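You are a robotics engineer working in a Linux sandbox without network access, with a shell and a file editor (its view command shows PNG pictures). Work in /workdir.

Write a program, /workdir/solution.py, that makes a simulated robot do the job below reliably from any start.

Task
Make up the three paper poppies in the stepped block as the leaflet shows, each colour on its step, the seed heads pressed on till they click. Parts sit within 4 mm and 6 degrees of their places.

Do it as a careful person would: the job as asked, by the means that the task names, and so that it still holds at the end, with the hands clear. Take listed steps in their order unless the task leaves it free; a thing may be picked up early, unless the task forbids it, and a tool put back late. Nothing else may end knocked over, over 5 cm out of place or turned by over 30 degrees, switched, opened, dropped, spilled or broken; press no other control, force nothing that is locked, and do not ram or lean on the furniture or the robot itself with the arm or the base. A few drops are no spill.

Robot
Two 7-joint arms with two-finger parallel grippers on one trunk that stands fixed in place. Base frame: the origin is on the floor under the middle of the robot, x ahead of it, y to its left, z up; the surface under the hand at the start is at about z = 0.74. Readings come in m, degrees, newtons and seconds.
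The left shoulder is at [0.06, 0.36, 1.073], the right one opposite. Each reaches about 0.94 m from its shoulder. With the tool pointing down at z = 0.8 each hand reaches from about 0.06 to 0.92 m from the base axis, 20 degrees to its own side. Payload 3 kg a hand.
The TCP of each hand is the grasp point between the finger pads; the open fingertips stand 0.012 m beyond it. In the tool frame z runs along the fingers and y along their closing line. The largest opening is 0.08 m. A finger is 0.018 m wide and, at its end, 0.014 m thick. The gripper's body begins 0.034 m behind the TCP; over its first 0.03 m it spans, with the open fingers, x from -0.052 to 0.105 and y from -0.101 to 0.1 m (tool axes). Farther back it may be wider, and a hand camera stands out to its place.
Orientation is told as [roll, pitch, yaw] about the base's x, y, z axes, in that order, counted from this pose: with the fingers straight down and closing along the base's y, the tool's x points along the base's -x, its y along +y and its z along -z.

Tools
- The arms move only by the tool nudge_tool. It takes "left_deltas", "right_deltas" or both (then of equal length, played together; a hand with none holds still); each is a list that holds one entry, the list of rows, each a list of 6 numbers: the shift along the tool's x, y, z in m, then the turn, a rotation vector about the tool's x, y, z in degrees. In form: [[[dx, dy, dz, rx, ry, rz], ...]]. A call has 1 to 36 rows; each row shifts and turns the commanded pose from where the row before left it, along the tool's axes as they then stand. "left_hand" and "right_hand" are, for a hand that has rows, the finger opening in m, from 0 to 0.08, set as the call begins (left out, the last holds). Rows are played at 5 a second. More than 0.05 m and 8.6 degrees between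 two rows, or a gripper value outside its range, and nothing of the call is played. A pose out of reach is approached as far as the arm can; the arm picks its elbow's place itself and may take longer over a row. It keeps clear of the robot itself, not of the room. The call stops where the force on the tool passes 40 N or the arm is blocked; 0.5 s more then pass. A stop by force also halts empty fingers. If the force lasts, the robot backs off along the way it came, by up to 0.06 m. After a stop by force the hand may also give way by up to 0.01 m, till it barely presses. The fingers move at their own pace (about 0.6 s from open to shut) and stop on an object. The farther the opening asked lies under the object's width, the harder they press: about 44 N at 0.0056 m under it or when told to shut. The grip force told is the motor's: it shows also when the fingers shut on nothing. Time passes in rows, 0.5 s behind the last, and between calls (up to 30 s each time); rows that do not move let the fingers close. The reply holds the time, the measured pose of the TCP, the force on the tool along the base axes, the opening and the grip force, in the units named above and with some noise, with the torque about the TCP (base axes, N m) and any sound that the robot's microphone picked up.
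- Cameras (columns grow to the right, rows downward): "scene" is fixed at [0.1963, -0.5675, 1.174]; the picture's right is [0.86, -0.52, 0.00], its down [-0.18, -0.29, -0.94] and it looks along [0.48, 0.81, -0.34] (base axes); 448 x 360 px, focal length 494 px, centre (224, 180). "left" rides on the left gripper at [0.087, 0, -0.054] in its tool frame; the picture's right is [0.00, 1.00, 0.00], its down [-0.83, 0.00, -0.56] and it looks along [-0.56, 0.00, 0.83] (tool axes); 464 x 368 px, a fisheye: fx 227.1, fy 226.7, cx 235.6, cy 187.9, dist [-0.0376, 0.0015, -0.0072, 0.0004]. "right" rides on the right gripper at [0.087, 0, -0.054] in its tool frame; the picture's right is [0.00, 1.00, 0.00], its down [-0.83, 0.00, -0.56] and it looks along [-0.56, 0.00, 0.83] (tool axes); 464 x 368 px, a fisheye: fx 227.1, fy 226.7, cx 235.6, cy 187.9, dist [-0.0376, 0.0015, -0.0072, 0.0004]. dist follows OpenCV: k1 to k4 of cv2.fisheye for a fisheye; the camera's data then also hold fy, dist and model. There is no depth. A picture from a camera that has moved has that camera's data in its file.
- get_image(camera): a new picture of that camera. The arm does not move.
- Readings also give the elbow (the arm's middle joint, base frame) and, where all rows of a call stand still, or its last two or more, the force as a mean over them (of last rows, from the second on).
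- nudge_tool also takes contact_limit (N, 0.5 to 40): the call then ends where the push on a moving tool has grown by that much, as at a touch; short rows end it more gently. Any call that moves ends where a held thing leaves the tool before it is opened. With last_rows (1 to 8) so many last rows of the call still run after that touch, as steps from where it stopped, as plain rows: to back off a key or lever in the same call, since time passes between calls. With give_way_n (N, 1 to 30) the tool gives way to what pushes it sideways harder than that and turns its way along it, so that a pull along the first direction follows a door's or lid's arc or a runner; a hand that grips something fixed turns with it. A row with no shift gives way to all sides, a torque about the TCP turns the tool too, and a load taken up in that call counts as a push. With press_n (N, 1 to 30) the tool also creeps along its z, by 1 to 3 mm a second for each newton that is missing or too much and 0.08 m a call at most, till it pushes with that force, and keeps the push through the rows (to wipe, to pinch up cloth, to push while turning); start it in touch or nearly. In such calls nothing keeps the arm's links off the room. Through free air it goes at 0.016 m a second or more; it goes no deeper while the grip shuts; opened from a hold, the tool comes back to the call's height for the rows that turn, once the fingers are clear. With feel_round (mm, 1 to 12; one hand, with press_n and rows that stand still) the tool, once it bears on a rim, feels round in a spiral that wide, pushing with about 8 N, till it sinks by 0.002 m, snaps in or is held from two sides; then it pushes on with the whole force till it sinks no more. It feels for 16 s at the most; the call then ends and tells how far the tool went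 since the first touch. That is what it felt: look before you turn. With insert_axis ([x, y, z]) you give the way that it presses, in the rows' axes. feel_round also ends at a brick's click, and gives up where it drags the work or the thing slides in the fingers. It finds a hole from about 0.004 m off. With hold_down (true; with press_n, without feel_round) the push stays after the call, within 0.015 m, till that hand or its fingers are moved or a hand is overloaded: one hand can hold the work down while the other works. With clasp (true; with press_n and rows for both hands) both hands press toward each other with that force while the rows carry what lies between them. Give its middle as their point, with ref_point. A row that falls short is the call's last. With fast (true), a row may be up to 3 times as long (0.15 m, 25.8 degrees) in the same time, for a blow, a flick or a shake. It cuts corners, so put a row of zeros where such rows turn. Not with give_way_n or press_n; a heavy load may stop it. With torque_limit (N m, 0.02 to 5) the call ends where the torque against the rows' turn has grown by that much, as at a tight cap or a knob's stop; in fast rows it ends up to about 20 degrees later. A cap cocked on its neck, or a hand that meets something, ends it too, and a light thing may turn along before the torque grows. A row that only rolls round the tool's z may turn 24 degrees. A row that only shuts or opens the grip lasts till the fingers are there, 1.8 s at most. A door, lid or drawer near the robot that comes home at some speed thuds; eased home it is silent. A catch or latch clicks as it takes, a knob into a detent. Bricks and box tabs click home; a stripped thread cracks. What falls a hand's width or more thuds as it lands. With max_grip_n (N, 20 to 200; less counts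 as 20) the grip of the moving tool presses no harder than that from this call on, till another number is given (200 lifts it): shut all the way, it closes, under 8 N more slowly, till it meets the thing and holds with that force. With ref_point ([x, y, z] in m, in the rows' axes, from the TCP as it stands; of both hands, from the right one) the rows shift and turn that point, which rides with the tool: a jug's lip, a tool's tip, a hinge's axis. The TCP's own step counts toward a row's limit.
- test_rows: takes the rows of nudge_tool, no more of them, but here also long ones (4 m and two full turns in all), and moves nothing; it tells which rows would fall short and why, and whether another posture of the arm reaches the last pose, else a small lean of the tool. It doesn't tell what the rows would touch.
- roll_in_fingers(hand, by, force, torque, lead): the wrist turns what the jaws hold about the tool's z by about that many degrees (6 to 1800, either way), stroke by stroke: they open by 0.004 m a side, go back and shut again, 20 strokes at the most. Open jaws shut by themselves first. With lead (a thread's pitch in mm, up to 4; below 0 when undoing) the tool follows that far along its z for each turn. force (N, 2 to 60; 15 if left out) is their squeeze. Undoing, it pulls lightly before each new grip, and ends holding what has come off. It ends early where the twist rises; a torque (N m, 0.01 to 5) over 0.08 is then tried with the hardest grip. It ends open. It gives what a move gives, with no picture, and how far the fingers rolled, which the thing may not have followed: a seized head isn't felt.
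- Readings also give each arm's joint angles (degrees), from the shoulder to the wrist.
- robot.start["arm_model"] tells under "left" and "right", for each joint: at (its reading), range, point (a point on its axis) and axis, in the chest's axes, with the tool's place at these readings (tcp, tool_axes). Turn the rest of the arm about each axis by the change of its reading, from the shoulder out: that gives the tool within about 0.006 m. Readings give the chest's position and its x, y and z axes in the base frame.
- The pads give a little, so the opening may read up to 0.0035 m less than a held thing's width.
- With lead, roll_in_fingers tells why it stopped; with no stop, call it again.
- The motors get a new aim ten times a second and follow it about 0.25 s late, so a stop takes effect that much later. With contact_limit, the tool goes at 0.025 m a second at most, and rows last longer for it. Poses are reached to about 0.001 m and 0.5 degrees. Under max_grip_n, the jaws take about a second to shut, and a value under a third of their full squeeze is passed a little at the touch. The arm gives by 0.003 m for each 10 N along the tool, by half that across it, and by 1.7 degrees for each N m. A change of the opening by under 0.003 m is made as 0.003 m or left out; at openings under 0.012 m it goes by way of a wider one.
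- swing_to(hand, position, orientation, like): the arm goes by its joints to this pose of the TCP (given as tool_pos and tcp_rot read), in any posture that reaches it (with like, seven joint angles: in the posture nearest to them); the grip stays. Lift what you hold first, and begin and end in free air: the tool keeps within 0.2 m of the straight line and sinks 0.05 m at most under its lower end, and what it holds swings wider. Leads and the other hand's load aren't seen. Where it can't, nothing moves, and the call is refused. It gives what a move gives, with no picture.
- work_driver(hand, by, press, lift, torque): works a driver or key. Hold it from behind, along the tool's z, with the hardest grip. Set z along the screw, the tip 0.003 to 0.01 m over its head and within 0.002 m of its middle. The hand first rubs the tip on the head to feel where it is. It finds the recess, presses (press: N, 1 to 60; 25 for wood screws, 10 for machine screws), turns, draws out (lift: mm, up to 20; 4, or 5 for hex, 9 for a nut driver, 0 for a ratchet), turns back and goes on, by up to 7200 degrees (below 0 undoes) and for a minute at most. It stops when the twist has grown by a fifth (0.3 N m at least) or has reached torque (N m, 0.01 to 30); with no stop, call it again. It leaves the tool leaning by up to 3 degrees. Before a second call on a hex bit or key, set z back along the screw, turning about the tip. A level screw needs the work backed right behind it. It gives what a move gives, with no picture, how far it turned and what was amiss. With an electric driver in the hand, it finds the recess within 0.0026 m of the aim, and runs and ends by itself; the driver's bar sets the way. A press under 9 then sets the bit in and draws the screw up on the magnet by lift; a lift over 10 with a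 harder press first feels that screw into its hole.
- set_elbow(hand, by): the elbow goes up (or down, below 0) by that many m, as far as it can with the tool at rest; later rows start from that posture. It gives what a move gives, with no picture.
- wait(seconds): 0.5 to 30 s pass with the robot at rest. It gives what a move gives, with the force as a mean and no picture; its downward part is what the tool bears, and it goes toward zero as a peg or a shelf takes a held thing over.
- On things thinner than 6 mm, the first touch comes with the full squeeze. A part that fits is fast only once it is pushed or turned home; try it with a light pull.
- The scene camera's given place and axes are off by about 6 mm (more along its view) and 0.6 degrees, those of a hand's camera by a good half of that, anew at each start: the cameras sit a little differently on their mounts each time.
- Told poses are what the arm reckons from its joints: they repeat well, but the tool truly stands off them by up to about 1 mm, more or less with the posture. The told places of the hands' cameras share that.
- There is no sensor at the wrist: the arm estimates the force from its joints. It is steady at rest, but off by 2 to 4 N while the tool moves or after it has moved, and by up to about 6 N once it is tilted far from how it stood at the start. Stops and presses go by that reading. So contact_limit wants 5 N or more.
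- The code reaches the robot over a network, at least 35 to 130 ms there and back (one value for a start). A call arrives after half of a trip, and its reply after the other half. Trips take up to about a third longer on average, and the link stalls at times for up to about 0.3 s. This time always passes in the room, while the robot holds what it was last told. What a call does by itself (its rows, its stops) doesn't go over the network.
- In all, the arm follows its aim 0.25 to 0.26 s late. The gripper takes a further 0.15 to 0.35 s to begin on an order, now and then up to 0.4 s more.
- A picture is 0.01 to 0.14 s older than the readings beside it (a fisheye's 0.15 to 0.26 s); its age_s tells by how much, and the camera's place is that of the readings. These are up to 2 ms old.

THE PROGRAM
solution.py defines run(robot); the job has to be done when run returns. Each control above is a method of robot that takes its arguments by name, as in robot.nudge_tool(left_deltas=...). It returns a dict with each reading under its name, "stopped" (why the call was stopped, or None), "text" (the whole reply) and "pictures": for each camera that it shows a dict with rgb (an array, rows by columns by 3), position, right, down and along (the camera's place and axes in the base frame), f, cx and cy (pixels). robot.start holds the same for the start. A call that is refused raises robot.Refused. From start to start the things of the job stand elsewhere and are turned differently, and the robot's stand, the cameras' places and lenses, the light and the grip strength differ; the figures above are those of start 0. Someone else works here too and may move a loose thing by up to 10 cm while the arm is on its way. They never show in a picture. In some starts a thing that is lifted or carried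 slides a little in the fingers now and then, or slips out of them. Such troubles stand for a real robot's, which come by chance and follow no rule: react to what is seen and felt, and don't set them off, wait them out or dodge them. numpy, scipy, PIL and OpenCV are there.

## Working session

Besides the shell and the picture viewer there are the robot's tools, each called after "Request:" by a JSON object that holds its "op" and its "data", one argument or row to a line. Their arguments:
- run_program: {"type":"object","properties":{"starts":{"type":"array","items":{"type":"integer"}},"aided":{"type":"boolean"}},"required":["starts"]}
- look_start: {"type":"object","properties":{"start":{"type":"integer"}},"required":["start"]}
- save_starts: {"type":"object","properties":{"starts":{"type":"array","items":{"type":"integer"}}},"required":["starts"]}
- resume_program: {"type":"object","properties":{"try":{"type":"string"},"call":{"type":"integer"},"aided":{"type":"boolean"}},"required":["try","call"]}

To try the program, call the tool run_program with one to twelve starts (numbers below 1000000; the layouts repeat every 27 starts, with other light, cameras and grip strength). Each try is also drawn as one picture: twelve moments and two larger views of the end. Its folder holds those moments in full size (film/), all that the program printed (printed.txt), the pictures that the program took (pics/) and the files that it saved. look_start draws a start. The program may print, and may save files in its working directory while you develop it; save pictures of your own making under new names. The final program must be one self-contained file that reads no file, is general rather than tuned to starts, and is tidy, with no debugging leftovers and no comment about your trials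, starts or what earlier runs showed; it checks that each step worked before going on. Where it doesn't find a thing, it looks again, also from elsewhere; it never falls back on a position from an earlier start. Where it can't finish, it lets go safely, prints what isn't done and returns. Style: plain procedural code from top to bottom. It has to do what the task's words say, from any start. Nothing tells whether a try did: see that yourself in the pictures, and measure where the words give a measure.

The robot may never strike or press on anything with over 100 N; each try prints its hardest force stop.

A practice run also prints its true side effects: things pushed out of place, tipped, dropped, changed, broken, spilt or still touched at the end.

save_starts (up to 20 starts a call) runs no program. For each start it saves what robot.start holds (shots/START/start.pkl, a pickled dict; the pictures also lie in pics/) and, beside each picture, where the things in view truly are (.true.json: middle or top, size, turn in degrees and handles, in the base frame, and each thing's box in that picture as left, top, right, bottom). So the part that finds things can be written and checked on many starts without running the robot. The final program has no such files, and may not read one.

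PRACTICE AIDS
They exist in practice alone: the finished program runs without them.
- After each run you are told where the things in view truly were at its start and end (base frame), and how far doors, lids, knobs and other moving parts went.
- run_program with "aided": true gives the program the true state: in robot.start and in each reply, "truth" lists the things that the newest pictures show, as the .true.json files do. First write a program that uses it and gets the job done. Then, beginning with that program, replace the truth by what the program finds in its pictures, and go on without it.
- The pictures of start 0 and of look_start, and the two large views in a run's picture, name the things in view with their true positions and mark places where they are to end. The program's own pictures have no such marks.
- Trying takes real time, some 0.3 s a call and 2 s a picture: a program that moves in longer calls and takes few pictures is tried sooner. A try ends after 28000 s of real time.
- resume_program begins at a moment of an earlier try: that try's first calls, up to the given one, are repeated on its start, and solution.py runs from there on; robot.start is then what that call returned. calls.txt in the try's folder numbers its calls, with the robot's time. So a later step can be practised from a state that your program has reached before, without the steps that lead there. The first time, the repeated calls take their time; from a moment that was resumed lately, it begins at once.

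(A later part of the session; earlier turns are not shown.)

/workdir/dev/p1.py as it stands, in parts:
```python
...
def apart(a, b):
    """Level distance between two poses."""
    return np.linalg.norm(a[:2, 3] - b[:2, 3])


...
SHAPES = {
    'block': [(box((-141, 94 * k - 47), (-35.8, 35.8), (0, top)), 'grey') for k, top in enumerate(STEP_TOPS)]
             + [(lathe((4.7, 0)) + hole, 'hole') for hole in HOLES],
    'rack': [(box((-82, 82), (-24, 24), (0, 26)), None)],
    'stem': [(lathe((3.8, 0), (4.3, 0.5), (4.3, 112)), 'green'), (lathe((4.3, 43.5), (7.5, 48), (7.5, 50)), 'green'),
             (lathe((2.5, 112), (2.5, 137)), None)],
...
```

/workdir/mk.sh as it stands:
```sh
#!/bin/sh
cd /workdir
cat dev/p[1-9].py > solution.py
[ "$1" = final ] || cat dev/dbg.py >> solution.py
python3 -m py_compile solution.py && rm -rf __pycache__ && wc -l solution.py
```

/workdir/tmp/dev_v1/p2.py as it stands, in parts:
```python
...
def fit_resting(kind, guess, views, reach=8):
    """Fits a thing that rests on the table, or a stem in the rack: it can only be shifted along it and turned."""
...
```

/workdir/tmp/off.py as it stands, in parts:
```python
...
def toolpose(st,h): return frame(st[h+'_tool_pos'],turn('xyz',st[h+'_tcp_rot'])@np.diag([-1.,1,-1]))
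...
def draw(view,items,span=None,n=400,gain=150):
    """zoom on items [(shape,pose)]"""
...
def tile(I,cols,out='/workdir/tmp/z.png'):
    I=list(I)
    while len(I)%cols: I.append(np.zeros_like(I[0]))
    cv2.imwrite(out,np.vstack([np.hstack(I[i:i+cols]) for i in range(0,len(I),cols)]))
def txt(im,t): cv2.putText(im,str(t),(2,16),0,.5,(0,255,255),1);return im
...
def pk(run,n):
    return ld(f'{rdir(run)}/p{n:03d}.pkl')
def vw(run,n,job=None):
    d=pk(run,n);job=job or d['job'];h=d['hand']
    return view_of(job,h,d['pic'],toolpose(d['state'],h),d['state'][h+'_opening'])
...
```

Request:
{"op": "run_program", "data": {
  "starts": [0,11,16],
  "aided": true
}}

```text
start 0: the program crashed; ended at 387 s after 204 calls; force stops 0; side effects: none; picture: runs/049_start0/film.png
truly, at the start (base frame, m): stepped block middle [0.649, 0.236, 0.767], turned -93.0 degrees; poppy stem middle [0.783, 0.013, 0.814], turned -85.0 degrees; leaf collar middle [0.482, 0.094, 0.751], turned -173.0 degrees; large orange petal cup middle [0.643, 0.011, 0.754], turned 101.0 degrees; small orange petal cup middle [0.758, 0.451, 0.753], turned -163.0 degrees; poppy stem middle [0.787, -0.038, 0.814], turned -85.0 degrees; leaf collar middle [0.545, 0.006, 0.751], turned 119.0 degrees; large yellow petal cup middle [0.441, 0.45, 0.754], turned 124.0 degrees; small yellow petal cup middle [0.538, 0.256, 0.753], turned 4.0 degrees; poppy stem middle [0.792, -0.09, 0.814], turned -85.0 degrees; leaf collar middle [0.408, 0.226, 0.751], turned 86.0 degrees; large pink petal cup middle [0.647, 0.482, 0.754], turned 48.0 degrees; small pink petal cup middle [0.766, 0.222, 0.753], turned -37.0 degrees; seed head middle [0.523, 0.334, 0.749], turned 15.0 degrees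; seed head middle [0.505, 0.157, 0.749], turned 93.0 degrees; seed head middle [0.551, -0.087, 0.749], turned -5.0 degrees
truly, at the end (base frame, m): stepped block middle [0.649, 0.236, 0.767], turned -93.0 degrees; poppy stem middle [0.783, 0.013, 0.814], turned -85.0 degrees; leaf collar middle [0.482, 0.094, 0.751], turned -173.0 degrees; large orange petal cup middle [0.643, 0.011, 0.754], turned 101.0 degrees; small orange petal cup middle [0.758, 0.451, 0.753], turned -163.0 degrees; poppy stem middle [0.787, -0.038, 0.814], turned -85.0 degrees; leaf collar middle [0.545, 0.006, 0.751], turned 119.0 degrees; large yellow petal cup middle [0.441, 0.45, 0.754], turned 124.0 degrees; small yellow petal cup middle [0.538, 0.256, 0.753], turned 4.0 degrees; poppy stem middle [0.792, -0.09, 0.814], turned -85.0 degrees; leaf collar middle [0.408, 0.226, 0.751], turned 86.0 degrees; large pink petal cup middle [0.647, 0.482, 0.754], turned 48.0 degrees; small pink petal cup middle [0.766, 0.222, 0.753], turned -37.0 degrees; seed head middle [0.367, 0.002, 0.749], turned -81.0 degrees; seed head middle [0.369, -0.237, 0.749], turned 77.0 degrees; seed head middle [0.551, -0.087, 0.749], turned -5.0 degrees
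ok end=False dot -0.41 pitch 35 0.0168
ok end=True dot 0.96 pitch 27 0.0319
FAIL end=True dot 0.99 pitch 35 the left hand did not get there: out of reach
ok end=False dot 0.06 pitch 27 0.0168
ok end=True dot -0.98 pitch 8 0.0314
FAIL end=True dot 0.99 pitch 27 the head is not where it was
ok end=True dot -0.96 pitch 39 0.0314
ok end=True dot 0.98 pitch 14 0.0314
Traceback (most recent call last):
  File "solution.py", line 1403, in g
    r = f(*a, **k)
  File "solution.py", line 1386, in run
    set_down(job)
    ~~~~~~~~^^^^^
  File "solution.py", line 1402, in g
    if before: before(*a, **k)
               ~~~~~~^^^^^^^^^
  File "solution.py", line 1450, in <lambda>
    wrap('set_down', lambda job: log('DOWN', job['held']['kind']))
                                             ~~~~~~~~~~~^^^^^^^^
TypeError: 'NoneType' object is not subscriptable

start 11: the program ran to its end; ended at 521 s after 274 calls; force stops 0; side effects: none; picture: runs/049_start11/film.png
truly, at the start (base frame, m): stepped block middle [0.687, 0.257, 0.767], turned -76.0 degrees; poppy stem middle [0.808, 0.017, 0.814], turned -89.0 degrees; leaf collar middle [0.419, 0.289, 0.751], turned -85.0 degrees; large orange petal cup middle [0.468, -0.008, 0.754], turned -124.0 degrees; small orange petal cup middle [0.718, 0.505, 0.753], turned 115.0 degrees; poppy stem middle [0.808, -0.035, 0.814], turned -89.0 degrees; leaf collar middle [0.539, 0.24, 0.751], turned -107.0 degrees; large yellow petal cup middle [0.547, 0.626, 0.754], turned -2.0 degrees; small yellow petal cup middle [0.708, -0.083, 0.753], turned -129.0 degrees; poppy stem middle [0.809, -0.087, 0.814], turned -89.0 degrees; leaf collar middle [0.412, 0.164, 0.751], turned -16.0 degrees; large pink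 petal cup middle [0.541, 0.363, 0.754], turned -177.0 degrees; small pink petal cup middle [0.812, 0.451, 0.753], turned -103.0 degrees; seed head middle [0.601, -0.083, 0.749], turned 74.0 degrees; seed head middle [0.565, 0.071, 0.749], turned 126.0 degrees; seed head middle [0.707, 0.037, 0.749], turned 87.0 degrees
truly, at the end (base frame, m): stepped block middle [0.687, 0.257, 0.767], turned -76.0 degrees; poppy stem middle [0.808, 0.017, 0.814], turned -89.0 degrees; leaf collar middle [0.419, 0.289, 0.751], turned -85.0 degrees; large orange petal cup middle [0.468, -0.008, 0.754], turned -124.0 degrees; small orange petal cup middle [0.718, 0.505, 0.753], turned 115.0 degrees; poppy stem middle [0.808, -0.035, 0.814], turned -89.0 degrees; leaf collar middle [0.539, 0.24, 0.751], turned -107.0 degrees; large yellow petal cup middle [0.547, 0.626, 0.754], turned -2.0 degrees; small yellow petal cup middle [0.708, -0.083, 0.753], turned -129.0 degrees; poppy stem middle [0.809, -0.087, 0.814], turned -89.0 degrees; leaf collar middle [0.412, 0.164, 0.751], turned -16.0 degrees; large pink petal cup middle [0.541, 0.363, 0.754], turned -177.0 degrees; small pink petal cup middle [0.812, 0.451, 0.753], turned -103.0 degrees; seed head middle [0.601, -0.083, 0.749], turned 74.0 degrees; seed head middle [0.368, -0.38, 0.749], turned 65.0 degrees; seed head middle [0.707, 0.037, 0.749], turned 87.0 degrees
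ok end=False dot -0.37 pitch 14 0.0166
ok end=True dot -0.98 pitch 14 0.0311
ok end=True dot -0.97 pitch 14 0.0307
ok end=False dot -0.06 pitch 27 0.0166
ok end=True dot -0.99 pitch 19 0.0303
FAIL end=True dot 0.99 pitch 19 the head is not where it was
ok end=False dot 0.09 pitch 39 0.017
ok end=True dot -0.99 pitch 31 0.0303
ok end=True dot -0.98 pitch 8 0.0318
ok end=False dot 0.07 pitch 31 0.0166
ok end=True dot -0.99 pitch 27 0.0311
ok end=True dot -0.99 pitch 19 0.0311
cpu 33 pics 56 calls 170

start 16: the program ran to its end; ended at 503 s after 257 calls; force stops 0; side effects: none; picture: runs/049_start16/film.png
truly, at the start (base frame, m): stepped block middle [0.686, 0.207, 0.767], turned -91.0 degrees; poppy stem middle [0.814, 0.045, 0.814], turned -96.0 degrees; leaf collar middle [0.452, 0.299, 0.751], turned -72.0 degrees; large orange petal cup middle [0.685, -0.071, 0.754], turned 39.0 degrees; small orange petal cup middle [0.81, 0.432, 0.753], turned -40.0 degrees; poppy stem middle [0.808, -0.007, 0.814], turned -96.0 degrees; leaf collar middle [0.503, 0.511, 0.751], turned -88.0 degrees; large yellow petal cup middle [0.585, 0.488, 0.754], turned 10.0 degrees; small yellow petal cup middle [0.774, 0.217, 0.753], turned 172.0 degrees; poppy stem middle [0.803, -0.058, 0.814], turned -96.0 degrees; leaf collar middle [0.473, 0.215, 0.751], turned -12.0 degrees; large pink petal cup middle [0.707, 0.436, 0.754], turned -4.0 degrees; small pink petal cup middle [0.789, 0.326, 0.753], turned 177.0 degrees; seed head middle [0.55, 0.398, 0.749], turned -50.0 degrees; seed head middle [0.554, 0.218, 0.749], turned 92.0 degrees; seed head middle [0.55, 0.06, 0.749], turned -123.0 degrees
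truly, at the end (base frame, m): stepped block middle [0.686, 0.207, 0.767], turned -91.0 degrees; poppy stem middle [0.814, 0.045, 0.814], turned -96.0 degrees; leaf collar middle [0.452, 0.299, 0.751], turned -72.0 degrees; large orange petal cup middle [0.685, -0.071, 0.754], turned 39.0 degrees; small orange petal cup middle [0.81, 0.432, 0.753], turned -40.0 degrees; poppy stem middle [0.808, -0.007, 0.814], turned -96.0 degrees; large yellow petal cup middle [0.585, 0.488, 0.754], turned 10.0 degrees; small yellow petal cup middle [0.774, 0.217, 0.753], turned 172.0 degrees; poppy stem middle [0.803, -0.058, 0.814], turned -96.0 degrees; leaf collar middle [0.473, 0.215, 0.751], turned -12.0 degrees; large pink petal cup middle [0.707, 0.436, 0.754], turned -4.0 degrees; small pink petal cup middle [0.789, 0.326, 0.753], turned 177.0 degrees; seed head middle [0.394, -0.116, 0.749], turned -106.0 degrees; seed head middle [0.554, 0.218, 0.749], turned 92.0 degrees; seed head middle [0.55, 0.06, 0.749], turned -123.0 degrees; lantern base middle [0.645, -0.48, 0.755], turned -90.0 degrees
ok end=False dot 0.26 pitch 39 0.0171
ok end=True dot 0.99 pitch 35 0.0303
ok end=True dot -0.99 pitch 23 0.0312
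ok end=False dot -0.28 pitch 27 0.0165
ok end=True dot 0.99 pitch 19 0.0312
ok end=True dot -0.99 pitch 19 0.0312
ok end=False dot 0.04 pitch 19 0.0165
ok end=True dot -0.99 pitch 23 0.0303
ok end=True dot 0.99 pitch 27 0.0312
ok end=False dot 0.26 pitch 39 0.0168
ok end=True dot 0.99 pitch 39 0.0312
ok end=True dot -0.96 pitch 31 0.0312
cpu 26 pics 47 calls 170
```

```bash
cd /workdir; for r in 049_start0 049_start11; do echo == $r; grep -B9 -A3 "TROUBLE" runs/$r/log.txt | cut -c1-330; done; tail -5 runs/049_start0/log.txt | cut -c1-300
```

```text
== 049_start0
  feel short [ 0.4 -0.6 -0. ]
  pic 19 left
  close head v2 m0.88 moved [-0.1  0.2 -0. ] est-true [ 1.  -0.1 -0. ] tilt 90.0/90 yaw -151/-60.0
    t=150 l n=2 move [367.8 -88.4 761.5] [8.4, 34.2, 119.1] F [0.3, -0.8, 1.5] op 0.0434  
    t=153 l n=7 set_fingers [367.8 -88.4 761.6] [8.4, 34.2, 119.1] F [-0.8, -1.0, 0.9] op 0.0302  
    t=155 l n=6 move [367.6 -88.2 801.3] [8.3, 34.2, 119.1] F [0.1, 0.0, -0.8] op 0.0302  
DOWN head
    t=161 l n=24 move [ 367.2  -22.4 1030.8] [8.7, 33.9, -105.7] F [0.1, -0.5, -0.4] op 0.0302  
    t=163 l n=9 move [ 367.6  -22.5 1029.5] [8.6, 34.0, -105.8] F [2.6, -0.9, 0.7] op 0.0302  ['left hand out of reach, approached as far as the arm can: row 1 (row 1: joint 1 at its end (1 is at the shoulder); short by 0.029 m and 0.0 degrees)']
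TROUBLE the left hand did not get there: out of reach match 0.875
    t=164 l n=2 recover [ 367.8  -22.  1030.3] [8.6, 34.1, -105.7] F [1.8, 0.2, 1.0] op 0.0302  
    t=165 r n=2 recover [ 419.8 -501.3 1046.8] [0.2, -0.1, 0.1] F [-1.6, -0.9, -0.1] op 0.0439  
TAKE head at [505.9 328.5 749. ] build=False [(-0.7, 'l', 15, 27)]
--
    t=237 l n=20 move [ 418.6  500.8 1050.5] [0.1, 0.2, -0.1] F [-1.0, -1.2, -0.9] op 0.0444  
    t=243 r n=19 move [ 368.     0.2 1029.7] [-8.0, -26.3, 111.5] F [1.6, -0.7, -0.7] op 0.0439  
    t=245 r n=9 move [368.1   0.2 801.4] [-8.0, -26.3, 111.4] F [0.5, 0.2, -0.1] op 0.0439  
  pic 26 right
  close head v1 m0.45 moved [ 0.5 -3.4 -0. ] est-true [ 1.3 -2.7 -0.1] tilt 90.0/90 yaw -168/-81.0
    t=246 r n=2 move [368.8  -3.1 795.8] [-8.0, -26.2, 111.9] F [2.1, 1.1, 0.6] op 0.0439  
    t=249 r n=10 feel_to [368.8  -3.4 761.1] [-8.3, -25.8, 112.1] F [0.9, -0.7, -0.5] op 0.0439  
  feel short [ 0.3 -0.4 -0.1]
  pic 27 right
TROUBLE the head is not where it was match 0.3626943005181347
    t=250 l n=2 recover [ 418.7  500.3 1050.4] [0.1, 0.1, -0.1] F [1.8, -0.7, 1.9] op 0.0444  
    t=254 r n=19 recover [ 368.5   -3.  1029.5] [-8.3, -25.8, 112.0] F [0.9, -1.0, -2.2] op 0.0439  
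SURVEY
== 049_start11
    t=238 r n=7 set_fingers [ 417.9 -186.6  762. ] [-8.1, 16.9, 58.8] F [1.5, -0.7, 1.2] op 0.0444  
    t=239 r n=4 move [ 417.1 -187.2  806.1] [-8.1, 16.9, 58.8] F [0.8, 0.2, -0.9] op 0.0444  
  pic 26 right
  close head v1 m0.92 moved [ 2.4 -0.6 -0. ] est-true [-1.  -0.6 -0.1] tilt 90.0/90 yaw -28/-121.0
TAKE head at [ 405.4 -180.2  748.9] build=False [(2.3, 'l', -121, 19)]
    t=244 r n=17 move [ 418.1 -500.2 1049.7] [0.1, -0.1, 0.0] F [0.4, 0.3, -0.5] op 0.0444  
    t=250 l n=20 move [ 420.6 -187.2 1030.5] [-7.9, -16.8, -118.4] F [1.7, -2.3, 0.6] op 0.0437  
    t=252 l n=9 move [ 420.9 -186.5  801. ] [-7.9, -16.8, -118.3] F [-0.6, 0.6, 0.6] op 0.0437  
  pic 27 left
TROUBLE the head is not where it was match 0.0
    t=257 l n=17 recover [ 421.4 -186.1 1030.5] [-7.9, -16.8, -118.3] F [-0.1, 0.2, -0.6] op 0.0437  
    t=258 r n=2 recover [ 419.  -500.2 1049.9] [0.0, -0.1, 0.1] F [1.4, -0.4, 0.1] op 0.0444  
SURVEY
    t=381 l n=4 move [ 366.8 -237.3  805.2] [8.1, 12.0, -93.5] F [1.5, -0.9, -1.6] op 0.0444  
  pic 44 left
  close head v1 m0.90 moved [ 0.2 -0.1 -0.1] est-true [-0.7  1.2 -0.3] tilt 90.0/90 yaw -13/77.0
TAKE head at [ 353.2 -232.4  748.7] build=False [(2.1, 'r', -170, 19)]
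    t=387 l n=23 move [ 418.4  500.5 1049.2] [-0.2, 0.4, 0.3] F [0.6, 0.8, 0.8] op 0.0444  
```

```bash
cd /workdir/tmp; python3 - <<'EOF'
from off import *
I=[]
for run,n in (((49,0),26),((49,0),27),((44,91),49)):
    d=pk(run,n); v=vw(run,n)
    eye=toolpose(d['state'],d['hand'])
    p=min((p for p in d['job']['loose'] if p['kind']=='head'),key=lambda p:apart(p['pose'],eye))
    q,m=fit_resting('head',p['pose'],[v],12)
    I.append(txt(draw(v,[(SHAPES['head'],q)],span=120),f'{n} {m:.2f}'))
    w=dict(v); w['rgb']=np.dstack([v['dark'],v['pale'],v['grey']]).astype(np.float32)
    I.append(draw(w,[(SHAPES['head'],q)],span=120))
    I.append(cv2.resize(d['pic']['rgb'][::-1,::-1,::-1],(400,400)))
tile(I,3)
EOF
```

```text
(no output)
```

View /workdir/tmp/z.png

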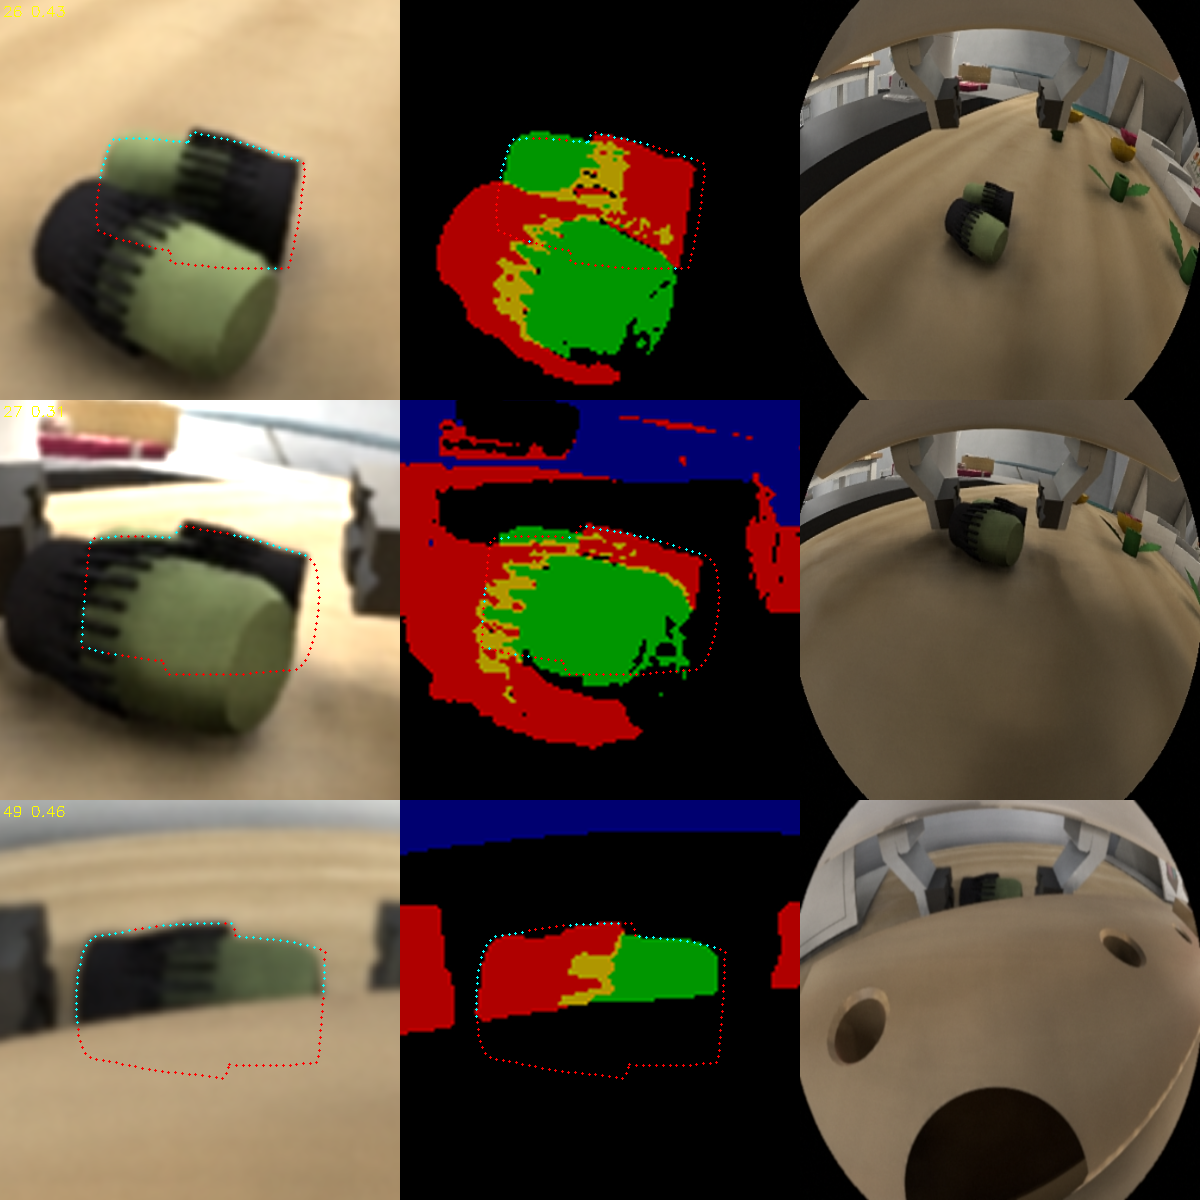

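```bash
cd /workdir; ./mk.sh; awk 'length>120{print FILENAME": "FNR": "length}' dev/p[1-5].py
```

```text
1447 solution.py
```

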